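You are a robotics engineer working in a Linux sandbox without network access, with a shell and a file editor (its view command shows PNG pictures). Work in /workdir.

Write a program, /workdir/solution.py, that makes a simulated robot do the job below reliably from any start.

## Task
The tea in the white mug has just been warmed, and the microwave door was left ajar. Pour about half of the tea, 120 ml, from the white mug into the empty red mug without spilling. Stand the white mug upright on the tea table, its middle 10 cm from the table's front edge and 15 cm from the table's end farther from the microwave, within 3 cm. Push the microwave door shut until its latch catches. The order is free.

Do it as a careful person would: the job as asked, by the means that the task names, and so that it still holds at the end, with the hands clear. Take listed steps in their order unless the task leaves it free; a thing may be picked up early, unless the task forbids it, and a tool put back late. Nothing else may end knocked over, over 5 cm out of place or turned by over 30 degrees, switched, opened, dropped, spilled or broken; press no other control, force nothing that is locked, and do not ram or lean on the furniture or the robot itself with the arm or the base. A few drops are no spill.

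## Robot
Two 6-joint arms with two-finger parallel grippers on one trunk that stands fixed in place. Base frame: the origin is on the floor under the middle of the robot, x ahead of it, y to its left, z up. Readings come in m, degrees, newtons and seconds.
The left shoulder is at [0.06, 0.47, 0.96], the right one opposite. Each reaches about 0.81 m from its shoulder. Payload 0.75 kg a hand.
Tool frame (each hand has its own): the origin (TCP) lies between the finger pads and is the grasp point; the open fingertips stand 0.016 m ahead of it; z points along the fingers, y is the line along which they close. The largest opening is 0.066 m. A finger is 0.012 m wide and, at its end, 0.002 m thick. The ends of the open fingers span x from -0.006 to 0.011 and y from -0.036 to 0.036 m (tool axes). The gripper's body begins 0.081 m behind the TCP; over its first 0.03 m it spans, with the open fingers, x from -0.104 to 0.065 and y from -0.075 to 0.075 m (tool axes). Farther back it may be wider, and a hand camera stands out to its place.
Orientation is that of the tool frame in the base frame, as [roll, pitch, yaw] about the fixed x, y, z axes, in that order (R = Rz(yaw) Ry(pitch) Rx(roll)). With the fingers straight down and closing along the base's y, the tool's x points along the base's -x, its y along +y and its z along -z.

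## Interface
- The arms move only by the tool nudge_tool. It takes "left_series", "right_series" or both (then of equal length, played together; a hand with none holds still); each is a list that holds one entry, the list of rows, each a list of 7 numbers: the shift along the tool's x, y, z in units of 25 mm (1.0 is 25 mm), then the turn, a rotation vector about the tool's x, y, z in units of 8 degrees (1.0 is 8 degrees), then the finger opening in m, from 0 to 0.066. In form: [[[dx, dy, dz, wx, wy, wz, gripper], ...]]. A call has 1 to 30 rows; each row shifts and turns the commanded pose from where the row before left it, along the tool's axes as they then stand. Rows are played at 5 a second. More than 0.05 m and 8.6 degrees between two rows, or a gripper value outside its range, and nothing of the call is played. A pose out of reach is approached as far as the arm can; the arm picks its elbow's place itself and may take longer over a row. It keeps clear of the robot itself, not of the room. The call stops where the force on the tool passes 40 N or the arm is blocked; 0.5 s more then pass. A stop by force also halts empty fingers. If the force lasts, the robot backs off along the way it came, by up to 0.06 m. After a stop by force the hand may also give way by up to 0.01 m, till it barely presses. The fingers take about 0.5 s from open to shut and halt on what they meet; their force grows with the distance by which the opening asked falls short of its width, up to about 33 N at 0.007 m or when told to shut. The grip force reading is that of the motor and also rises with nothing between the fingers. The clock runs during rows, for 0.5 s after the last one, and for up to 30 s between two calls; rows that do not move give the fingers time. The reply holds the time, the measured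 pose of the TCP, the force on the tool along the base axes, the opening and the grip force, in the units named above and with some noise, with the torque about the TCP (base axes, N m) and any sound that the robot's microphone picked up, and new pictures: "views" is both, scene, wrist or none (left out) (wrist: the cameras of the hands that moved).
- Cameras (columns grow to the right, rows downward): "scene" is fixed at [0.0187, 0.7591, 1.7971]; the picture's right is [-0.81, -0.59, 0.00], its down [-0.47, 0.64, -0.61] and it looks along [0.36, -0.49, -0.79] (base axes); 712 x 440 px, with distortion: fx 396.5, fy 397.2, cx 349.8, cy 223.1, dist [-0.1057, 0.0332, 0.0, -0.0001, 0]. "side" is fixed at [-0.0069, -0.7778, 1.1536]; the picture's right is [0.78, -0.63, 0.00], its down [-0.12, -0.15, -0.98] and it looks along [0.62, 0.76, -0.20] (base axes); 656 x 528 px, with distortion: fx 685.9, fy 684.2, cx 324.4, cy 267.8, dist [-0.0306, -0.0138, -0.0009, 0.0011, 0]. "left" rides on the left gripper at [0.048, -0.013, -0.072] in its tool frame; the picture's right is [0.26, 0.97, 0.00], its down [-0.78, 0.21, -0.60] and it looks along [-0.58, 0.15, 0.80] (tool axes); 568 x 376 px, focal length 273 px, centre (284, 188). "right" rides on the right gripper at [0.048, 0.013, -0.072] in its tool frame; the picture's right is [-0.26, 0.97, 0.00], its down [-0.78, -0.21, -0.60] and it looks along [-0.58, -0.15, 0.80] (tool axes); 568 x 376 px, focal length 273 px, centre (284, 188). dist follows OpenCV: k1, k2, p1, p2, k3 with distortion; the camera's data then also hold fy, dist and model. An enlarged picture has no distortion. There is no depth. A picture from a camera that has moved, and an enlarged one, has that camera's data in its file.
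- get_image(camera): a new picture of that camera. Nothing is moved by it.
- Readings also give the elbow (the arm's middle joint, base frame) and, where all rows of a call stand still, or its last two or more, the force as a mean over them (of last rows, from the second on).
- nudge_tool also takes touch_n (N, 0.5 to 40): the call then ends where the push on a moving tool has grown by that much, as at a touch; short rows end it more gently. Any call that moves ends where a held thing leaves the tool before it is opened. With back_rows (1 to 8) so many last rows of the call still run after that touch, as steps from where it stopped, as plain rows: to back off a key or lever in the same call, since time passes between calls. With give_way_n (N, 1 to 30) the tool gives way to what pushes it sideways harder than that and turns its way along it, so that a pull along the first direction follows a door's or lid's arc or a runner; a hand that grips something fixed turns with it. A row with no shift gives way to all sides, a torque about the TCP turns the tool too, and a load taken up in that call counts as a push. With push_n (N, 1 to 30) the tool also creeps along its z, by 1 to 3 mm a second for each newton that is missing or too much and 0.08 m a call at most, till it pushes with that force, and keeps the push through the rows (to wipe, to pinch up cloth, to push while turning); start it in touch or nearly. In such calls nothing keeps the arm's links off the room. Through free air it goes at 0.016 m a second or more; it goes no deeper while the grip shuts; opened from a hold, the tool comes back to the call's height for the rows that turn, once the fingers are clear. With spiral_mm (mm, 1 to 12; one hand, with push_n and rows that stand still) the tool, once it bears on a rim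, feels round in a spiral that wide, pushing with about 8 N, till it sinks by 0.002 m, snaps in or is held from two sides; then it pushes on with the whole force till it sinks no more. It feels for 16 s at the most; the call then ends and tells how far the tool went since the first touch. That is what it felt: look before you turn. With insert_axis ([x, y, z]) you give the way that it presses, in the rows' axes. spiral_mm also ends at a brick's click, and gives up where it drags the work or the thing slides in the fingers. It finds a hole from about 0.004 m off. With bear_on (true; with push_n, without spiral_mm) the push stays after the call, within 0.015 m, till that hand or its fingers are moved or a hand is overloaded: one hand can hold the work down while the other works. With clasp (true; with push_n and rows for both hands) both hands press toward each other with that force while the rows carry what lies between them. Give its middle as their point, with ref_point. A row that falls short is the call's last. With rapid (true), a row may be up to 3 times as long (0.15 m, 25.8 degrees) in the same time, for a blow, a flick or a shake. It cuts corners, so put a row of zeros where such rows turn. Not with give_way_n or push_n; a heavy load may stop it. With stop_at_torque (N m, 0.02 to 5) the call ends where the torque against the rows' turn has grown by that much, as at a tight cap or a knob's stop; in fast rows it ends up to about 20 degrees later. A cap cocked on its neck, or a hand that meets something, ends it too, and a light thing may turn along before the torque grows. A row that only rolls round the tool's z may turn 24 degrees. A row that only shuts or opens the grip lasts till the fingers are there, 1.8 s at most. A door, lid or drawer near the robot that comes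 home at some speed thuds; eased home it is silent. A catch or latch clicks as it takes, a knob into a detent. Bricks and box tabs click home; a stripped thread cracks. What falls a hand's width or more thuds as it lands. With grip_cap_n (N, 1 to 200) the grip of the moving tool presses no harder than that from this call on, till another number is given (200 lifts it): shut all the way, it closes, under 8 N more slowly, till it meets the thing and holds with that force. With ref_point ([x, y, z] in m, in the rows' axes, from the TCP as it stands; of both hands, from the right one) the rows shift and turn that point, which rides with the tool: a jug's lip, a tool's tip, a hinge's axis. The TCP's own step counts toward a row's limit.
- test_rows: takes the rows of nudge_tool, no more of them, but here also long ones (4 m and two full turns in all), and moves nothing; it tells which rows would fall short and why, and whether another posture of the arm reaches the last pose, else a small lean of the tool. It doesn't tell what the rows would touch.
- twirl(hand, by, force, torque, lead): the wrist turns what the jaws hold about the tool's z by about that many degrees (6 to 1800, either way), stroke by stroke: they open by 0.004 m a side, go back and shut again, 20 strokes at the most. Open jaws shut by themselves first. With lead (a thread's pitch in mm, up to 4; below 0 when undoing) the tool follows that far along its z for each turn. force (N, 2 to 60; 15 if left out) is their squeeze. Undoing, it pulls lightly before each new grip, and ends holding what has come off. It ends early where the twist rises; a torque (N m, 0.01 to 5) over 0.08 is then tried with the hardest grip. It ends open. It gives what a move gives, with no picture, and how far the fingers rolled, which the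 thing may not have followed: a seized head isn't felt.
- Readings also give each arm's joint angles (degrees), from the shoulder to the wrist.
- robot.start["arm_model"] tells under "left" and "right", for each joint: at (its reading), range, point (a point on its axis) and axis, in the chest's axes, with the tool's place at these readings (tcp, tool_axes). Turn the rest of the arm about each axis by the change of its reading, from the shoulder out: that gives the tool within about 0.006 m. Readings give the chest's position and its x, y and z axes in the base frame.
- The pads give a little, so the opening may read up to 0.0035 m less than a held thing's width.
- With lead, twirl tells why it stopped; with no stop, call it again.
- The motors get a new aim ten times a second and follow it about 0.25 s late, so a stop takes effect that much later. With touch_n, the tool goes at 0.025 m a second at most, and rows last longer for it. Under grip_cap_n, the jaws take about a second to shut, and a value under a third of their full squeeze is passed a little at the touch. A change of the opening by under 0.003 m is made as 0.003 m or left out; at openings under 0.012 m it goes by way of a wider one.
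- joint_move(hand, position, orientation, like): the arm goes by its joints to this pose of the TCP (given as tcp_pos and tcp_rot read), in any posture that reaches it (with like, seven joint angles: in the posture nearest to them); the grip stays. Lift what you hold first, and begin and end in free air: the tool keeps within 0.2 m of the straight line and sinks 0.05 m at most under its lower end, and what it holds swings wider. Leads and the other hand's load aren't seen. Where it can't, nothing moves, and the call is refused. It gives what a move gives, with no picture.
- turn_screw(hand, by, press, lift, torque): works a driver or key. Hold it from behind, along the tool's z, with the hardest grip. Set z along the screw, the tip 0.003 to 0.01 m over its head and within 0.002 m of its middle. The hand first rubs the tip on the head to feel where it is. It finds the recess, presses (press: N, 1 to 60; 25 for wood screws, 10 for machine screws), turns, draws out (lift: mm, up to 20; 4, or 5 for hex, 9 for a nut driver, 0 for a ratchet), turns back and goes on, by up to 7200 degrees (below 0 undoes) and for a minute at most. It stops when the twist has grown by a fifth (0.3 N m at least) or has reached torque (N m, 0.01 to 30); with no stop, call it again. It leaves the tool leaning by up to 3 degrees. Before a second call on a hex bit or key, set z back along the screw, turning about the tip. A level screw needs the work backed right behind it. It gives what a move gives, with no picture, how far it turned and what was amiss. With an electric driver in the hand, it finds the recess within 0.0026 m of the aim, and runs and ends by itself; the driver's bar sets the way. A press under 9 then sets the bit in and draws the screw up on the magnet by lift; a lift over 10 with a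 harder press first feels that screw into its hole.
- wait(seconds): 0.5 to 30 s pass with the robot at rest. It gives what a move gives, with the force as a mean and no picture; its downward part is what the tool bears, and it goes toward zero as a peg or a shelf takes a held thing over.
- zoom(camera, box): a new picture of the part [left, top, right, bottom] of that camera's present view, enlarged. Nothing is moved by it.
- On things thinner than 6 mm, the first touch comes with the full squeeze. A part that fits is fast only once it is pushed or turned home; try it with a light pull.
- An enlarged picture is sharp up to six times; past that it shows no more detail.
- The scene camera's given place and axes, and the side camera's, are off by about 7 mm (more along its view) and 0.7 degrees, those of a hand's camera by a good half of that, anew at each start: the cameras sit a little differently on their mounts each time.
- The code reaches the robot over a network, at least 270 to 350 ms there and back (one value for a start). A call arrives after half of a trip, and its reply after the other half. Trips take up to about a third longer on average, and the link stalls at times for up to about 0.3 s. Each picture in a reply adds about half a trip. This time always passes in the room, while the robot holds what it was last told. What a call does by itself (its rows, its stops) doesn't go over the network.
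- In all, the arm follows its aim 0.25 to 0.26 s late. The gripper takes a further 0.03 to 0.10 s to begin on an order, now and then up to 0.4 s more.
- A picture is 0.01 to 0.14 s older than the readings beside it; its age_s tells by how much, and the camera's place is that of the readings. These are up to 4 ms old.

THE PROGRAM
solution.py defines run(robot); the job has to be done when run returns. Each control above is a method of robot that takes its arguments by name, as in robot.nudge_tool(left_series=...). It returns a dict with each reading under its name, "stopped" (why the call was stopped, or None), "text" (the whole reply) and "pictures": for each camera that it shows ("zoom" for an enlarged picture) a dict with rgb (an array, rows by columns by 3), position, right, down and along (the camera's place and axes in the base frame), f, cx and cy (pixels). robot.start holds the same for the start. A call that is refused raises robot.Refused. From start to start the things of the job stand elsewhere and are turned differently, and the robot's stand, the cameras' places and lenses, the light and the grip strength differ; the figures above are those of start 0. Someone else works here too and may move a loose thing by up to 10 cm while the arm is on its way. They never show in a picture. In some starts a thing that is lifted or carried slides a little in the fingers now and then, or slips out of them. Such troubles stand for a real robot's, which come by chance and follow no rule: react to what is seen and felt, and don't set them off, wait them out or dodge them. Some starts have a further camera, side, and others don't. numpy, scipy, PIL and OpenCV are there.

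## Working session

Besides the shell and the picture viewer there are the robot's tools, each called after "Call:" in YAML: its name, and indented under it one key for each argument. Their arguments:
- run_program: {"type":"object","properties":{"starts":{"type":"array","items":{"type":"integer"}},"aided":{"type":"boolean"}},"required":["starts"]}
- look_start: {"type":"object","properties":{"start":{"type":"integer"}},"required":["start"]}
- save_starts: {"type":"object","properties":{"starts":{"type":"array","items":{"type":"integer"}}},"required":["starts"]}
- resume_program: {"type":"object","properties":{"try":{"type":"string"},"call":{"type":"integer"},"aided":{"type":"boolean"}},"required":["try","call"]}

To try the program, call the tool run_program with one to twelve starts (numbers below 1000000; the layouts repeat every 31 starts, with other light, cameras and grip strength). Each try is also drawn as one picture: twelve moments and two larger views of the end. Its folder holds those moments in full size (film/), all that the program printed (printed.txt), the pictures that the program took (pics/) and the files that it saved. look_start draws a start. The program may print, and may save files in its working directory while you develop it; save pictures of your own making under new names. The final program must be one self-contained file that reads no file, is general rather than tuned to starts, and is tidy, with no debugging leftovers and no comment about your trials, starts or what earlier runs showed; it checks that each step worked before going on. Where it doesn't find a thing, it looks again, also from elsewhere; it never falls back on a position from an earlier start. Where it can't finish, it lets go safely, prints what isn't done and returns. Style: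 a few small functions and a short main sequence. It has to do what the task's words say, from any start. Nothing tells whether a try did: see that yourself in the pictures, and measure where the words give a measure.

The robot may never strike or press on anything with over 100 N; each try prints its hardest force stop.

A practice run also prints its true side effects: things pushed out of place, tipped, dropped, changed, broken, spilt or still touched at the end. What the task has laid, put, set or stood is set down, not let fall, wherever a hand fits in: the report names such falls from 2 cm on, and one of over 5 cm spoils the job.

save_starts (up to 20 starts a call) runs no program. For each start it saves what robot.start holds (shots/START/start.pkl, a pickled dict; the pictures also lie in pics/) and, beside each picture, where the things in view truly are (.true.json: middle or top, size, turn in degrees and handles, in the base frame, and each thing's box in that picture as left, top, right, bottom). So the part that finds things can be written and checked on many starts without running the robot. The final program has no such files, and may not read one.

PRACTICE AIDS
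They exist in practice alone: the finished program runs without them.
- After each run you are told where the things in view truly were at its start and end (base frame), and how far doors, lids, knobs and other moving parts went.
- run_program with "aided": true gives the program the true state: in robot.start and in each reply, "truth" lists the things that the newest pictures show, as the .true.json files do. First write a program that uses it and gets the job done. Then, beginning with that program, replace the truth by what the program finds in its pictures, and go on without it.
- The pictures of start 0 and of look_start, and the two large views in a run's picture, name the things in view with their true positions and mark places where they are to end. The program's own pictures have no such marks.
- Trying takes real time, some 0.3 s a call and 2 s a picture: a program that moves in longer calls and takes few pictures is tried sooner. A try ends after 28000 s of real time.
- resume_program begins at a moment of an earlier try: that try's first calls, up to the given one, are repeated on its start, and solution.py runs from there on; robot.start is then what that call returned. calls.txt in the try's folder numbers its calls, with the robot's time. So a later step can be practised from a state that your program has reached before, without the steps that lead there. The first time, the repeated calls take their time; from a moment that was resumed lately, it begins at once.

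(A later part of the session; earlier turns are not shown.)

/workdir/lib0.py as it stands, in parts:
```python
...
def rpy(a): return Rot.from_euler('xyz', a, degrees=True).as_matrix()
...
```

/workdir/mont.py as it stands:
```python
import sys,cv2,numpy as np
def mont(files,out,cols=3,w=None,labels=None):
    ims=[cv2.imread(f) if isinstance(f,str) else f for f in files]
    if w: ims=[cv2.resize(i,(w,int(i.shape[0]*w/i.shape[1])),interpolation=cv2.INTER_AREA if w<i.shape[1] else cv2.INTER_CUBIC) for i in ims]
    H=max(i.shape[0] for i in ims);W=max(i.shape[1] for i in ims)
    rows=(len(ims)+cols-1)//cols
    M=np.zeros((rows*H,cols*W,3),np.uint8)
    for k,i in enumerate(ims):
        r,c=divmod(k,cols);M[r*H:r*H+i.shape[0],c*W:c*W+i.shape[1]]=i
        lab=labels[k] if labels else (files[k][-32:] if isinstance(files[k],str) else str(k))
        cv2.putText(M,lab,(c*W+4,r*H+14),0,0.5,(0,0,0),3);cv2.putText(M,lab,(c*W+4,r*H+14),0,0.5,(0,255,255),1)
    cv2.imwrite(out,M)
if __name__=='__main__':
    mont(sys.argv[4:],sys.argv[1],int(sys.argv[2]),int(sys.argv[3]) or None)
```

Call:
run_program:
  starts: [0,2,5,9,18]
  aided: true

```text
start 0: the program ran to its end; ended at 40 s after 18 calls; force stops 0; side effects: none; picture: runs/007_start0/film.png
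truly, at the start (base frame, m): mug middle [0.539, 0.204, 0.827], turned -180.0 degrees; mug middle [0.503, 0.049, 0.827], turned -36.0 degrees; tea table top [0.56, 0.05, 0.78], turned 90.0 degrees; microwave door middle [0.602, -0.029, 0.916], turned to 20.0 degrees (shut 0.0, open 100.0); teaspoon middle [0.51, -0.125, 0.787], turned -90.0 degrees; microwave power dial middle [0.631, -0.253, 0.967], turned to 180.0 degrees (shut 0.0, open 180.0); microwave timer dial middle [0.631, -0.253, 0.874], turned to 0.0 degrees (shut 0.0, open 300.0)
truly, at the end (base frame, m): mug middle [0.539, 0.204, 0.827], turned -180.0 degrees; mug middle [0.503, 0.049, 0.827], turned -36.0 degrees; tea table top [0.56, 0.05, 0.78], turned 90.0 degrees; microwave door middle [0.602, -0.029, 0.916], turned to 20.0 degrees (shut 0.0, open 100.0); teaspoon middle [0.51, -0.125, 0.787], turned -90.0 degrees; kettle switch middle [0.713, 0.293, 0.818], turned to 0.0 degrees (shut 0.0, open 14.0); microwave power dial middle [0.631, -0.253, 0.967], turned to 180.0 degrees (shut 0.0, open 180.0); kettle lid middle [0.81, 0.345, 0.995], turned to -0.0 degrees (shut 0.0, open 82.0); microwave timer dial middle [0.631, -0.253, 0.874], turned to 0.0 degrees (shut 0.0, open 300.0); kettle middle [0.81, 0.317, 0.894], turned -90.0 degrees; kettle base middle [0.81, 0.348, 0.791], turned -90.0 degrees; mug middle [0.8, -0.032, 1.087], turned 90.0 degrees; sponge middle [0.611, -0.324, 0.796]; microwave turntable middle [0.794, -0.042, 0.828], turned to 0.0 degrees (shut 0.0, open 90.0)
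truly, parts that move: microwave door turns from 0 (shut) to 100 (open) degrees: 20 at the start, 20 to 20 on the way, 20 at the end; microwave power dial turns from 0 (shut) to 180 (open) degrees: 180 at the start, 180 to 180 on the way, 180 at the end; microwave timer dial turns from 0 (shut) to 300 (open) degrees: 0 at the start, 0 to 0 on the way, 0 at the end; kettle switch turns from 0 (shut) to 14 (open) degrees: 0 at the start, 0 to 0 on the way, 0 at the end; kettle lid turns from 0 (shut) to 82 (open) degrees: -0 at the start, -0 to -0 on the way, -0 at the end; microwave turntable turns from 0 (shut) to 90 (open) degrees: 0 at the start, 0 to 0 on the way, 0 at the end
.4  29.6 -11. ] mm [ 1.3  0.7 -0.1] deg F [11.8, -4.6, 9.3] T [0.2, 0.31, 0.06] gap 0.0659 0.2 q [19.2, -11.7, 0.0, 87.7, -1.0, 105.2, 18.8]
corner t=14.2 left cmd [0.42 0.45 1.  ] err [-0.1 34.2 -0.7] mm [ 0.8 -0.5  0. ] deg F [3.0, -0.3, 6.2] T [0.12, 0.33, 0.04] gap 0.0659 0.2 q [-1.8, 1.0, 0.0, 100.5, -0.8, 78.0, -1.8]
over t=17.1 left cmd [0.46  0.324 1.02 ] err [-2.4 36.  -7.7] mm [ 0.5 -0.1  0.3] deg F [-14.1, 5.1, -5.5] T [-0.1, -0.34, 0.04] gap 0.0659 0.0 q [15.8, 10.7, 0.0, 85.4, -0.6, 84.0, -43.9]
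over t=19.1 left cmd [0.46  0.284 0.98 ] err [  0.2  35.4 -13.1] mm [ 1.3  0.7 -0.4] deg F [11.8, -4.0, 2.9] T [0.2, 0.31, -0.08] gap 0.0659 0.0 q [15.1, 10.8, 0.0, 95.1, 12.9, 68.1, -64.5]
None 
jm t=23.1 left cmd [0.4668 0.3218 0.9498] err [ 1.6188 -0.92   -1.4929] mm [ 0.4 -0.2  0. ] deg F [1.9, -1.9, 5.0] T [0.14, -0.12, 0.36] gap 0.0659 0.0 q [-4.8, 18.2, 0.0, 113.7, -103.6, -70.2, 24.3]
pre t=24.6 left cmd [0.465  0.3309 0.8736] err [-0.3951 -1.1831 -0.0231] mm [ 0.3  0.2 -0.5] deg F [3.7, 0.8, 3.7] T [-0.22, 0.05, -0.32] gap 0.0659 0.0 q [-6.3, 28.8, 0.0, 115.2, -100.6, -69.1, 11.7]
pre t=26.0 left cmd [0.4739 0.2856 0.8545] err [-5.1254  2.1323 -3.672 ] mm [ 0.3  1.  -0.1] deg F [-11.4, 1.7, 6.3] T [-0.23, 0.05, -0.3] gap 0.0659 0.0 q [0.3, 32.6, 0.0, 114.5, -94.2, -65.0, 9.9]
pre t=27.6 left cmd [0.4811 0.2493 0.8392] err [-5.5697  1.7846 -4.6511] mm [ 0.3  1.1 -0.2] deg F [-10.5, 2.3, 6.8] T [-0.21, 0.05, -0.29] gap 0.0659 0.0 q [5.7, 36.1, 0.0, 112.0, -89.2, -62.0, 8.9]
pre t=29.3 left cmd [0.482  0.2448 0.8372] err [-4.6627  1.8161 -4.936 ] mm [ 0.1  1.  -0.2] deg F [-11.7, 2.7, 7.1] T [-0.14, 0.06, -0.25] gap 0.0259 0.1 q [6.3, 36.8, 0.0, 111.3, -88.5, -61.9, 8.7]
up t=31.6 left cmd [0.4632 0.3399 0.9775] err [ -3.8091  -1.2462 -18.0533] mm [-0.2  2.4 -0. ] deg F [-0.7, -1.0, -8.9] T [0.12, -0.15, 0.32] gap 0.0259 0.0 q [-7.7, 16.4, 0.0, 113.9, -106.4, -73.8, 27.8]
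r2 t=33.9 right cmd [ 0.36 -0.15  1.12] err [-1.3 -2.   1.6] mm [0.4 0.2 0.1] deg F [-13.5, -15.9, -15.0] T [0.3, -0.19, 0.05] gap 0.0659 0.1 q [46.6, 18.4, 0.0, 53.0, 0.5, 108.4, 46.6]
r3 t=36.2 right cmd [ 0.36 -0.15  1.05] err [ 2.4  2.3 -5.3] mm [-0.4  1.3 -0.4] deg F [9.8, 12.9, 4.3] T [-0.21, 0.26, -0.15] gap 0.0659 0.0 q [53.8, 0.5, 0.0, 97.1, -18.1, 59.3, 40.2]
None 
jm t=39.0 right cmd [ 0.3948 -0.0177  1.06  ] err [ -1.2469  -4.1319 -10.4   ] mm [-1.5  0.5  0.1] deg F [-8.7, -12.8, -3.2] T [-0.39, 0.19, 0.01] gap 0.0659 0.1 q [54.3, 11.0, 0.0, 90.8, -5.5, 29.8, 156.4]

start 2: the program ran to its end; ended at 42 s after 18 calls; force stops 0; side effects: none; picture: runs/007_start2/film.png
truly, at the start (base frame, m): mug middle [0.52, 0.268, 0.827], turned -180.0 degrees; mug middle [0.558, 0.093, 0.827], turned 46.0 degrees; tea table top [0.56, 0.0, 0.78], turned 90.0 degrees; microwave door middle [0.602, -0.079, 0.916], turned to 20.0 degrees (shut 0.0, open 100.0); teaspoon middle [0.51, -0.156, 0.787], turned -90.0 degrees; microwave power dial middle [0.631, -0.303, 0.967], turned to 180.0 degrees (shut 0.0, open 180.0)
truly, at the end (base frame, m): mug middle [0.52, 0.268, 0.827], turned -180.0 degrees; mug middle [0.558, 0.093, 0.827], turned 46.0 degrees; tea table top [0.56, 0.0, 0.78], turned 90.0 degrees; microwave door middle [0.602, -0.079, 0.916], turned to 20.0 degrees (shut 0.0, open 100.0); teaspoon middle [0.51, -0.156, 0.787], turned -90.0 degrees; microwave power dial middle [0.631, -0.303, 0.967], turned to 180.0 degrees (shut 0.0, open 180.0); mug middle [0.8, -0.082, 1.087], turned 90.0 degrees; kettle switch middle [0.713, 0.243, 0.818], turned to 0.0 degrees (shut 0.0, open 14.0); microwave timer dial middle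 [0.631, -0.303, 0.874], turned to 0.0 degrees (shut 0.0, open 300.0); microwave turntable middle [0.794, -0.092, 0.828], turned to 0.0 degrees (shut 0.0, open 90.0); kettle lid middle [0.81, 0.295, 0.995], turned to -0.0 degrees (shut 0.0, open 82.0); kettle middle [0.81, 0.267, 0.894], turned -90.0 degrees
truly, parts that move: microwave door turns from 0 (shut) to 100 (open) degrees: 20 at the start, 20 to 20 on the way, 20 at the end; microwave power dial turns from 0 (shut) to 180 (open) degrees: 180 at the start, 180 to 180 on the way, 180 at the end; microwave timer dial turns from 0 (shut) to 300 (open) degrees: 0 at the start, 0 to 0 on the way, 0 at the end; kettle switch turns from 0 (shut) to 14 (open) degrees: 0 at the start, 0 to 0 on the way, 0 at the end; kettle lid turns from 0 (shut) to 82 (open) degrees: -0 at the start, -0 to -0 on the way, -0 at the end; microwave turntable turns from 0 (shut) to 90 (open) degrees: 0 at the start, 0 to 0 on the way, 0 at the end
32.8 -11.4] mm [ 0.8  0.4 -0.1] deg F [11.1, -4.3, 8.0] T [-0.11, -0.11, 0.02] gap 0.0661 0.1 q [18.1, -11.6, 0.0, 87.6, -0.7, 104.6, 17.8]
corner t=14.5 left cmd [0.42 0.45 1.  ] err [-0.4 35.7 -3.1] mm [ 0.5 -0.6 -0.1] deg F [0.9, -0.4, 5.7] T [0.05, 0.37, 0.01] gap 0.0661 0.0 q [-2.2, 0.9, 0.0, 101.1, -0.5, 77.4, -2.2]
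over t=17.4 left cmd [0.46  0.388 1.02 ] err [-2.5 40.9 -7.3] mm [ 0.6 -0.4  0.5] deg F [-15.3, 2.5, -6.7] T [0.04, -0.41, -0.03] gap 0.0661 0.0 q [6.2, 8.0, 0.0, 88.9, -0.6, 82.8, -53.3]
over t=19.4 left cmd [0.46  0.348 0.98 ] err [ 0.7 40.6 -8.9] mm [ 0.8 -0.1  0.1] deg F [5.6, -1.9, 5.2] T [0.08, 0.36, -0.08] gap 0.0661 0.0 q [5.1, 8.0, 0.0, 98.3, 14.1, 69.1, -74.5]
None 
jm t=24.4 left cmd [0.4478 0.3858 0.9498] err [-1.9812 -1.32   -3.5929] mm [ 0.3  0.5 -0. ] deg F [-8.8, -5.2, 2.7] T [0.28, -0.04, 0.27] gap 0.0661 0.0 q [-15.2, 17.0, 0.0, 116.2, -109.8, -77.4, 21.3]
pre t=26.1 left cmd [0.446  0.3949 0.8736] err [-2.9951 -2.5831  0.4769] mm [ 0.1  0.  -0.3] deg F [2.8, 0.9, 4.7] T [-0.27, 0.08, -0.29] gap 0.0661 0.1 q [-16.6, 27.8, 0.0, 117.4, -107.9, -74.7, 8.7]
pre t=27.6 left cmd [0.4549 0.3496 0.8545] err [-3.1254  0.6323 -2.072 ] mm [-0.   0.4 -0.1] deg F [-2.6, 1.3, 5.7] T [-0.24, 0.05, -0.29] gap 0.0661 0.0 q [-9.7, 31.2, 0.0, 117.5, -101.3, -70.2, 6.6]
pre t=29.0 left cmd [0.4621 0.3133 0.8392] err [-4.4697  2.5846 -1.6511] mm [-0.1  0.8 -0.1] deg F [-10.7, 0.5, 7.1] T [-0.26, 0.04, -0.31] gap 0.0661 0.0 q [-4.2, 33.9, 0.0, 116.7, -96.0, -67.2, 5.5]
pre t=30.7 left cmd [0.463  0.3088 0.8372] err [-3.7627  2.1161 -1.636 ] mm [-0.2  0.8 -0.2] deg F [-9.5, 2.2, 6.6] T [-0.32, 0.04, -0.33] gap 0.0261 0.1 q [-3.5, 34.4, 0.0, 116.3, -95.4, -67.0, 5.4]
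up t=33.0 left cmd [0.4442 0.4039 0.9775] err [ -3.2091  -2.9462 -13.7533] mm [-0.7  2.2 -0.1] deg F [-0.7, -1.9, -8.0] T [0.18, -0.1, 0.33] gap 0.0261 0.1 q [-18.0, 15.4, 0.0, 114.8, -112.0, -81.4, 25.1]
r2 t=35.2 right cmd [ 0.36 -0.15  1.12] err [-2.2 -3.3  2.1] mm [ 0.3 -0.  -0.1] deg F [-11.3, -12.8, -12.0] T [0.31, -0.19, 0.06] gap 0.0661 0.0 q [46.7, 18.1, 0.0, 53.4, 0.3, 108.3, 46.8]
r3 t=37.6 right cmd [ 0.36 -0.15  1.05] err [ 1.4 -0.5 -7.2] mm [-0.5  1.2 -0.3] deg F [9.5, 11.3, 2.8] T [-0.22, 0.19, -0.09] gap 0.0661 0.0 q [53.8, 0.1, 0.0, 97.9, -18.4, 59.0, 40.4]
None 
jm t=40.4 right cmd [0.4486 0.0044 1.06  ] err [ -2.7319  -1.0553 -10.9   ] mm [-1.4  0.7  0.6] deg F [-10.4, -13.2, -2.6] T [-0.4, 0.15, -0.03] gap 0.0661 0.1 q [51.4, 21.1, 0.0, 76.0, -3.4, 34.5, 153.9]

start 5: the program ran to its end; ended at 35 s after 18 calls; force stops 0; side effects: none; picture: runs/007_start5/film.png
truly, at the start (base frame, m): mug middle [0.547, 0.023, 0.827], turned 180.0 degrees; mug middle [0.495, -0.114, 0.827], turned -173.0 degrees; tea table top [0.56, -0.05, 0.78], turned 90.0 degrees; microwave door middle [0.602, -0.129, 0.916], turned to 20.0 degrees (shut 0.0, open 100.0)
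truly, at the end (base frame, m): mug middle [0.547, 0.023, 0.827], turned 180.0 degrees; mug middle [0.495, -0.114, 0.827], turned -173.0 degrees; microwave door middle [0.602, -0.129, 0.916], turned to 20.0 degrees (shut 0.0, open 100.0); kettle switch middle [0.713, 0.193, 0.818], turned to 0.0 degrees (shut 0.0, open 14.0); microwave power dial middle [0.63, -0.353, 0.967], turned to 180.0 degrees (shut 0.0, open 180.0); teaspoon middle [0.51, -0.289, 0.787], turned -90.0 degrees; microwave timer dial middle [0.63, -0.353, 0.874], turned to 0.0 degrees (shut 0.0, open 300.0); kettle lid middle [0.811, 0.245, 0.995], turned to -0.0 degrees (shut 0.0, open 82.0); kettle middle [0.81, 0.217, 0.894], turned -90.0 degrees; kettle base middle [0.81, 0.248, 0.791], turned -90.0 degrees; mug middle [0.8, -0.132, 1.087], turned 90.0 degrees; sponge middle [0.611, -0.424, 0.796]; microwave turntable middle [0.793, -0.142, 0.828], turned to 0.0 degrees (shut 0.0, open 90.0)
truly, parts that move: microwave door turns from 0 (shut) to 100 (open) degrees: 20 at the start, 20 to 20 on the way, 20 at the end; microwave power dial turns from 0 (shut) to 180 (open) degrees: 180 at the start, 180 to 180 on the way, 180 at the end; microwave timer dial turns from 0 (shut) to 300 (open) degrees: 0 at the start, 0 to 0 on the way, 0 at the end; kettle switch turns from 0 (shut) to 14 (open) degrees: 0 at the start, 0 to 0 on the way, 0 at the end; kettle lid turns from 0 (shut) to 82 (open) degrees: -0 at the start, -0 to -0 on the way, -0 at the end; microwave turntable turns from 0 (shut) to 90 (open) degrees: 0 at the start, 0 to 0 on the way, 0 at the end
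[-20.7  -7.1 -41.5] mm [ 0.   1.1 -0.1] deg F [12.1, -6.1, 6.9] T [0.25, 0.38, 0.03] gap 0.0659 0.2 q [26.7, -13.8, 0.0, 95.6, 0.6, 99.2, 26.6]
corner t=9.8 left cmd [0.42 0.45 1.  ] err [-23.8  -8.3 -31.6] mm [-0.8 -0.2 -0.1] deg F [1.2, -0.3, 6.8] T [0.1, 0.4, 0.02] gap 0.0659 0.0 q [4.4, -1.5, 0.0, 109.6, 0.8, 71.7, 4.0]
over t=13.1 left cmd [0.46  0.143 1.02 ] err [-25.7  -4.2 -34.2] mm [-0.6  0.   0.2] deg F [-14.6, 13.1, -6.2] T [-0.31, -0.22, 0.07] gap 0.0659 0.2 q [41.3, 29.2, 0.0, 62.1, 0.4, 88.3, -18.5]
over t=14.8 left cmd [0.46  0.103 0.98 ] err [-23.3  -5.5 -47.6] mm [0.9 1.4 0. ] deg F [14.0, -12.9, 1.1] T [0.29, 0.29, -0.02] gap 0.0659 0.1 q [41.5, 29.3, 0.0, 73.4, 9.2, 66.7, -36.2]
None 
jm t=18.3 left cmd [0.4748 0.1408 0.9498] err [ -0.3812  -0.32   -21.8929] mm [1.  2.3 0.2] deg F [14.9, -7.4, -7.9] T [0.17, -0.08, 0.4] gap 0.0659 0.0 q [21.5, 25.4, 0.0, 105.4, -89.4, -50.8, 30.8]
pre t=19.7 left cmd [0.473  0.1499 0.8736] err [-0.7951 -0.7831 -1.2231] mm [ 0.6  0.1 -0.1] deg F [1.8, -2.1, 5.3] T [0.44, -0.07, 0.23] gap 0.0659 0.2 q [20.5, 32.3, 0.0, 108.0, -81.3, -52.4, 16.0]
pre t=21.1 left cmd [0.4819 0.1046 0.8545] err [-4.7254  3.4323 -4.872 ] mm [ 0.6  0.6 -0.3] deg F [-10.8, 6.8, 6.6] T [-0.24, 0.0, -0.36] gap 0.0659 0.1 q [25.4, 38.2, 0.0, 102.1, -77.5, -49.5, 16.0]
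pre t=22.5 left cmd [0.4891 0.0683 0.8392] err [-4.2697  3.4846 -5.9511] mm [ 0.6  0.6 -0.3] deg F [-11.2, 7.3, 6.0] T [-0.25, -0.04, -0.35] gap 0.0659 0.1 q [29.2, 43.4, 0.0, 95.3, -75.6, -46.7, 17.3]
pre t=24.3 left cmd [0.49   0.0638 0.8372] err [-3.4627  2.1161 -5.436 ] mm [ 0.6  0.5 -0.2] deg F [-7.6, 6.8, 5.4] T [-0.26, 0.02, -0.38] gap 0.0259 0.0 q [29.7, 44.1, 0.0, 94.1, -75.4, -46.2, 17.8]
up t=26.5 left cmd [0.4712 0.1589 0.9775] err [  0.2909  -1.7462 -22.1533] mm [1.1 1.8 0.1] deg F [14.0, -6.4, -6.2] T [0.19, -0.12, 0.4] gap 0.0259 0.0 q [19.4, 21.0, 0.0, 106.5, -93.2, -52.5, 34.5]
r2 t=28.7 right cmd [ 0.36 -0.15  1.12] err [-1.9 -3.3  4.9] mm [0.5 0.  0. ] deg F [-12.6, -13.7, -11.4] T [0.29, -0.13, 0.05] gap 0.0659 0.0 q [46.6, 18.2, 0.0, 52.7, 0.4, 108.8, 46.6]
r3 t=30.9 right cmd [ 0.36 -0.15  1.05] err [ 2.1  2.2 -7.9] mm [-1.   1.1 -0.2] deg F [10.2, 12.0, 3.8] T [-0.11, 0.24, -0.1] gap 0.0659 0.0 q [54.0, 0.6, 0.0, 97.4, -18.6, 59.4, 40.4]
None 
jm t=33.6 right cmd [ 0.4054 -0.1736  1.06  ] err [  0.4294   2.1496 -16.6   ] mm [-1.7  1.6  0.3] deg F [9.4, 10.5, 0.3] T [-0.23, 0.06, 0.03] gap 0.0659 0.1 q [42.0, -7.0, 0.0, 113.9, -6.4, 25.7, 157.8]

start 9: the program ran to its end; ended at 36 s after 18 calls; force stops 0; side effects: none; picture: runs/007_start9/film.png
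truly, at the start (base frame, m): mug middle [0.548, 0.394, 0.827], turned 180.0 degrees; mug middle [0.565, 0.145, 0.827], turned -153.0 degrees; tea table top [0.61, 0.05, 0.78], turned 90.0 degrees; microwave door middle [0.652, -0.029, 0.916], turned to 20.0 degrees (shut 0.0, open 100.0)
truly, at the end (base frame, m): mug middle [0.548, 0.394, 0.827], turned 180.0 degrees; mug middle [0.565, 0.145, 0.827], turned -153.0 degrees; tea table top [0.61, 0.05, 0.78], turned 90.0 degrees; microwave door middle [0.652, -0.029, 0.916], turned to 20.0 degrees (shut 0.0, open 100.0); teaspoon middle [0.602, -0.03, 0.787], turned -90.0 degrees; mug middle [0.85, -0.032, 1.087], turned 90.0 degrees; microwave power dial middle [0.68, -0.253, 0.967], turned to 180.0 degrees (shut 0.0, open 180.0); kettle switch middle [0.763, 0.293, 0.818], turned to 0.0 degrees (shut 0.0, open 14.0); microwave timer dial middle [0.68, -0.253, 0.874], turned to 0.0 degrees (shut 0.0, open 300.0); kettle lid middle [0.861, 0.345, 0.995], turned to -0.0 degrees (shut 0.0, open 82.0)
truly, parts that move: microwave door turns from 0 (shut) to 100 (open) degrees: 20 at the start, 20 to 20 on the way, 20 at the end; microwave power dial turns from 0 (shut) to 180 (open) degrees: 180 at the start, 180 to 180 on the way, 180 at the end; kettle switch turns from 0 (shut) to 14 (open) degrees: 0 at the start, 0 to 0 on the way, 0 at the end; kettle lid turns from 0 (shut) to 82 (open) degrees: -0 at the start, -0 to -0 on the way, -0 at the end; microwave timer dial turns from 0 (shut) to 300 (open) degrees: 0 at the start, 0 to 0 on the way, 0 at the end; microwave turntable turns from 0 (shut) to 90 (open) degrees: 0 at the start, 0 to 0 on the way, 0 at the end
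.4 -9.3] mm [-0.3  0.7  0. ] deg F [10.9, -4.5, 9.0] T [0.2, 0.32, 0.06] gap 0.0659 0.1 q [17.8, -13.3, 0.0, 88.9, 0.5, 105.1, 17.9]
corner t=10.8 left cmd [0.42 0.45 1.  ] err [-8.8 33.5 -1.3] mm [-0.8 -0.3 -0. ] deg F [1.6, 0.2, 6.5] T [0.09, 0.37, -0.01] gap 0.0659 0.1 q [-2.6, -0.5, 0.0, 102.5, 0.8, 77.8, -2.8]
over t=13.6 left cmd [0.46  0.514 1.02 ] err [-10.9  32.7  -7.9] mm [-1.  -0.1 -0. ] deg F [-14.0, -3.0, -5.6] T [0.01, -0.28, 0.01] gap 0.0659 0.0 q [-11.6, 7.7, 0.0, 89.5, 0.9, 82.9, -71.8]
over t=15.4 left cmd [0.46  0.474 0.98 ] err [-8.6 33.9 -3.5] mm [-0.6 -0.2 -0.3] deg F [1.2, 0.2, 4.9] T [-0.01, 0.39, -0.14] gap 0.0659 0.0 q [-13.4, 7.7, 0.0, 97.9, 16.1, 74.7, -93.0]
None 
jm t=20.3 left cmd [0.4758 0.5118 0.9498] err [-1.9812 -1.92   -4.8929] mm [-0.1  0.4  0.1] deg F [-10.8, -7.2, 1.7] T [0.19, -0.14, 0.4] gap 0.0659 0.1 q [-30.3, 28.2, 0.0, 97.5, -119.2, -91.3, 23.4]
pre t=21.8 left cmd [0.474  0.5209 0.8736] err [-1.3951 -2.0831 -1.5231] mm [-0.5  0.5 -0.1] deg F [-4.2, -2.6, 5.1] T [-0.39, 0.0, -0.11] gap 0.0659 0.2 q [-31.4, 37.8, 0.0, 97.3, -119.8, -87.8, 14.7]
pre t=23.1 left cmd [0.4829 0.4756 0.8545] err [-1.8254  1.8323 -1.472 ] mm [ 0.1  0.5 -0.3] deg F [1.8, 2.2, 4.0] T [-0.19, 0.1, -0.28] gap 0.0659 0.0 q [-26.0, 38.7, 0.0, 100.4, -116.1, -82.3, 12.8]
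pre t=24.5 left cmd [0.4901 0.4393 0.8392] err [-1.7697  1.4846 -2.0511] mm [ 0.   0.4 -0.2] deg F [3.1, 1.8, 3.7] T [-0.25, 0.11, -0.31] gap 0.0659 0.0 q [-21.1, 40.0, 0.0, 102.2, -112.0, -78.2, 11.1]
pre t=26.2 left cmd [0.491  0.4348 0.8372] err [-1.1627  0.6161 -2.236 ] mm [ 0.1  0.1 -0.3] deg F [1.4, 2.1, 4.0] T [-0.24, 0.08, -0.35] gap 0.026 0.1 q [-20.3, 40.3, 0.0, 102.3, -111.4, -77.7, 10.7]
up t=28.3 left cmd [0.4722 0.5299 0.9775] err [ -1.7091  -1.7462 -18.6533] mm [-1.2  2.  -0.2] deg F [-0.1, -1.8, -8.4] T [0.2, -0.13, 0.32] gap 0.026 0.0 q [-32.5, 28.5, 0.0, 94.2, -120.4, -95.5, 26.4]
r2 t=30.6 right cmd [ 0.36 -0.15  1.12] err [-0.8 -3.   3.6] mm [ 0.8 -0.2 -0.1] deg F [-13.4, -14.4, -13.7] T [0.39, -0.23, 0.07] gap 0.0659 0.0 q [46.4, 17.9, 0.0, 53.5, 0.5, 107.9, 46.6]
r3 t=32.8 right cmd [ 0.36 -0.15  1.05] err [ 1.1  1.8 -7.6] mm [-0.9  1.2 -0.1] deg F [11.1, 12.2, 3.5] T [-0.24, 0.26, -0.08] gap 0.0659 0.0 q [54.1, 0.5, 0.0, 97.5, -18.6, 59.4, 40.4]
None 
jm t=35.4 right cmd [0.4877 0.0769 1.06  ] err [ -2.6482  -0.4394 -11.7   ] mm [-1.7  0.7  0.3] deg F [-16.4, -21.8, -7.1] T [-0.28, 0.07, 0.03] gap 0.0659 0.1 q [52.7, 42.4, 0.0, 40.0, -2.7, 49.4, 152.8]

start 18: the program ran to its end; ended at 37 s after 18 calls; force stops 0; side effects: none; picture: runs/007_start18/film.png
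truly, at the start (base frame, m): mug middle [0.531, 0.285, 0.827], turned 180.0 degrees; mug middle [0.591, 0.124, 0.827], turned 43.0 degrees; tea table top [0.56, 0.0, 0.78], turned 90.0 degrees; microwave door middle [0.602, -0.079, 0.916], turned to 20.0 degrees (shut 0.0, open 100.0); teaspoon middle [0.542, -0.08, 0.787], turned -90.0 degrees; microwave power dial middle [0.63, -0.303, 0.967], turned to 180.0 degrees (shut 0.0, open 180.0)
truly, at the end (base frame, m): mug middle [0.531, 0.285, 0.827], turned 180.0 degrees; mug middle [0.591, 0.124, 0.827], turned 43.0 degrees; tea table top [0.56, 0.0, 0.78], turned 90.0 degrees; microwave door middle [0.602, -0.079, 0.916], turned to 20.0 degrees (shut 0.0, open 100.0); teaspoon middle [0.542, -0.08, 0.787], turned -90.0 degrees; kettle switch middle [0.713, 0.243, 0.818], turned to 0.0 degrees (shut 0.0, open 14.0); mug middle [0.8, -0.082, 1.087], turned 90.0 degrees; microwave power dial middle [0.63, -0.303, 0.967], turned to 180.0 degrees (shut 0.0, open 180.0); kettle lid middle [0.811, 0.295, 0.995], turned to -0.0 degrees (shut 0.0, open 82.0); kettle middle [0.81, 0.267, 0.894], turned -90.0 degrees; microwave timer dial middle [0.63, -0.303, 0.874], turned to 0.0 degrees (shut 0.0, open 300.0); kettle base middle [0.81, 0.298, 0.791], turned -90.0 degrees
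truly, parts that move: microwave door turns from 0 (shut) to 100 (open) degrees: 20 at the start, 20 to 20 on the way, 20 at the end; microwave power dial turns from 0 (shut) to 180 (open) degrees: 180 at the start, 180 to 180 on the way, 180 at the end; microwave timer dial turns from 0 (shut) to 300 (open) degrees: 0 at the start, 0 to 0 on the way, 0 at the end; kettle switch turns from 0 (shut) to 14 (open) degrees: 0 at the start, 0 to 0 on the way, 0 at the end; kettle lid turns from 0 (shut) to 82 (open) degrees: -0 at the start, -0 to -0 on the way, -0 at the end; microwave turntable turns from 0 (shut) to 90 (open) degrees: 0 at the start, 0 to 0 on the way, 0 at the end
err [-14.8  16.8 -18. ] mm [-0.3  0.3 -0.1] deg F [10.1, -4.8, 6.6] T [-0.03, -0.21, 0.04] gap 0.066 0.0 q [21.7, -14.3, 0.0, 91.6, 0.4, 103.0, 21.7]
corner t=10.4 left cmd [0.42 0.45 1.  ] err [-15.7  17.1 -12.5] mm [-0.8 -0.5 -0.1] deg F [0.5, -1.2, 6.3] T [0.13, 0.33, -0.03] gap 0.066 0.1 q [0.1, -1.5, 0.0, 105.8, 0.8, 75.2, -0.3]
over t=13.4 left cmd [0.46  0.405 1.02 ] err [-20.9  20.4 -16.5] mm [-0.8  0.1  0.5] deg F [-13.4, 2.7, -5.6] T [-0.06, -0.34, 0.03] gap 0.066 0.0 q [6.4, 5.2, 0.0, 94.5, 0.7, 80.5, -53.3]
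over t=15.4 left cmd [0.46  0.365 0.98 ] err [-18.8  16.6 -15.7] mm [-0.6  0.3 -0.1] deg F [4.4, -2.0, 4.1] T [0.12, 0.34, -0.09] gap 0.066 0.0 q [5.7, 5.3, 0.0, 103.5, 15.9, 67.0, -75.1]
None 
jm t=19.9 left cmd [0.4588 0.4028 0.9498] err [-2.2812 -0.92   -4.1929] mm [0.2 0.7 0.2] deg F [-11.3, -5.4, 3.0] T [0.18, -0.08, 0.36] gap 0.066 0.1 q [-17.3, 19.2, 0.0, 112.7, -111.2, -79.3, 22.2]
pre t=21.4 left cmd [0.457  0.4119 0.8736] err [-0.2951  1.7169  1.0769] mm [ 0.2  0.2 -0.4] deg F [1.2, -0.4, 4.9] T [-0.25, 0.07, -0.3] gap 0.066 0.0 q [-19.0, 29.9, 0.0, 112.8, -110.4, -76.8, 10.9]
pre t=22.9 left cmd [0.4659 0.3666 0.8545] err [-0.3254  2.6323 -1.172 ] mm [ 0.2  0.2 -0.2] deg F [0.1, 0.8, 4.7] T [-0.17, 0.07, -0.3] gap 0.066 0.0 q [-12.2, 32.7, 0.0, 113.5, -104.1, -71.9, 8.6]
pre t=24.5 left cmd [0.4731 0.3303 0.8392] err [-3.8697  1.6846 -2.7511] mm [ 0.2  0.6 -0.1] deg F [-9.5, 0.1, 7.0] T [-0.21, 0.03, -0.3] gap 0.066 0.0 q [-6.5, 35.3, 0.0, 113.5, -98.8, -68.4, 7.1]
pre t=26.3 left cmd [0.474  0.3258 0.8372] err [-3.5627  1.8161 -3.136 ] mm [ 0.1  0.7 -0.2] deg F [-9.6, 1.4, 6.4] T [-0.23, 0.0, -0.34] gap 0.0261 0.0 q [-5.8, 35.8, 0.0, 113.2, -98.3, -68.2, 7.1]
up t=28.6 left cmd [0.4552 0.4209 0.9775] err [ -0.7091  -0.8462 -18.0533] mm [-0.6  2.3 -0.1] deg F [0.5, -1.0, -8.4] T [0.18, -0.12, 0.29] gap 0.0261 0.0 q [-20.0, 18.7, 0.0, 110.4, -113.5, -83.2, 25.5]
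r2 t=30.9 right cmd [ 0.36 -0.15  1.12] err [-0.8 -3.   4.3] mm [0.6 0.2 0.1] deg F [-12.6, -13.1, -11.5] T [0.29, -0.11, 0.04] gap 0.066 0.0 q [46.4, 18.5, 0.0, 52.3, 0.6, 108.9, 46.5]
r3 t=33.2 right cmd [ 0.36 -0.15  1.05] err [ 2.1  1.3 -6.7] mm [-0.5  1.2 -0.3] deg F [9.7, 11.2, 3.2] T [-0.15, 0.23, -0.11] gap 0.066 0.1 q [53.8, 0.3, 0.0, 97.6, -18.3, 59.1, 40.4]
None 
jm t=36.0 right cmd [0.4806 0.0363 1.06  ] err [ -1.7232  -1.2409 -11.4   ] mm [-1.5  0.8  0.4] deg F [-13.0, -15.0, -3.6] T [-0.35, 0.12, 0.0] gap 0.066 0.0 q [50.9, 31.3, 0.0, 59.4, -2.9, 40.9, 153.4]
```

```bash
cd /workdir; python3 mont.py v/a.png 5 400 $(ls runs/007_start18/pics/*{left,right,zoom}*.png | grep -v 000_)
```

```text
(no output)
```

View /workdir/v/a.png

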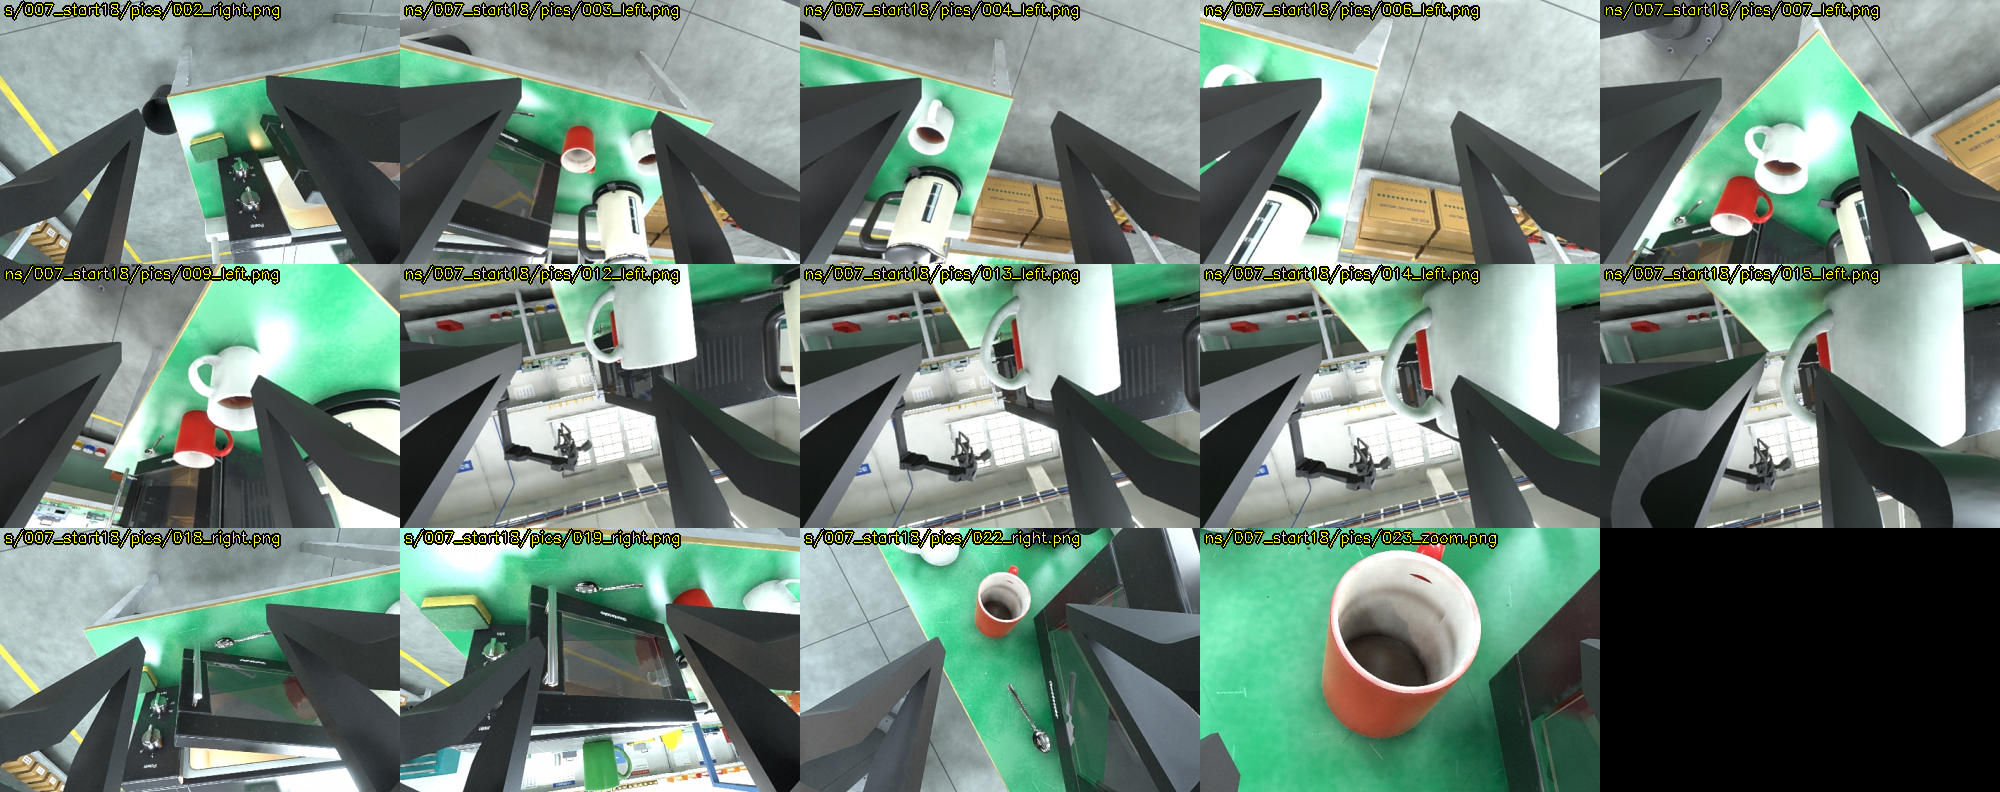

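```bash
cd /workdir; cat > an4.py <<'E'
from lib0 import *
from mont import mont
ims=[];
for h in('left','right'):
    acc=[]
    for s in range(40):
        d=pickle.load(open(f'shots/{s}/start.pkl','rb')); p=d['pictures'][h]
        R=rpy(d[h+'_tcp_rot']); 
        if s<4: print(h,s,R.T@(p['position']-d[h+'_tcp_pos']),R.T@p['right'],R.T@p['along'],p['f'],p['rgb'].shape,p.keys() if s==1 else '')
        if s<6: ims.append(cv2.resize(p['rgb'][80:230,130:460,::-1],None,fx=1,fy=1))
mont(ims,'v/a.png',6)
st,log=pickle.load(open('runs/007_start18/log.pkl','rb'))
print({(p['rgb'].shape,p['f']) for s in range(40) for c,p in pickle.load(open(f'shots/{s}/start.pkl','rb'))['pictures'].items() if c in('left','right')})
E
python3 an4.py
```

```text
left 0 [ 0.0493 -0.013  -0.0723] [ 0.2561  0.9667 -0.0009] [-0.5756  0.1532  0.8033] 273.3 (376, 568, 3) 
left 1 [ 0.0469 -0.013  -0.0718] [ 0.2569  0.9663 -0.0001] [-0.5773  0.1536  0.8021] 273.3 (376, 568, 3) dict_keys(['position', 'right', 'down', 'along', 'f', 'cx', 'cy', 'age_s', 'rgb'])
left 2 [ 0.0475 -0.0137 -0.0718] [0.2551 0.9669 0.0017] [-0.577   0.1509  0.8027] 273.3 (376, 568, 3) 
left 3 [ 0.0472 -0.0124 -0.072 ] [0.2566 0.9666 0.0003] [-0.5773  0.153   0.8021] 273.3 (376, 568, 3) 
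right 0 [ 0.0485  0.013  -0.0727] [-0.2548  0.967  -0.0011] [-0.5759 -0.1509  0.8035] 273.3 (376, 568, 3) 
right 1 [ 0.0481  0.0123 -0.0724] [-0.2552  0.9668 -0.0006] [-0.5775 -0.152   0.8021] 273.3 (376, 568, 3) dict_keys(['position', 'right', 'down', 'along', 'f', 'cx', 'cy', 'age_s', 'rgb'])
right 2 [ 0.0484  0.0127 -0.0727] [-0.2575  0.9663  0.0016] [-0.5757 -0.1549  0.8028] 273.3 (376, 568, 3) 
right 3 [ 0.0481  0.0126 -0.0725] [-0.2557  0.9667 -0.0005] [-0.5778 -0.1523  0.8018] 273.3 (376, 568, 3) 
{((376, 568, 3), 273.3)}
```

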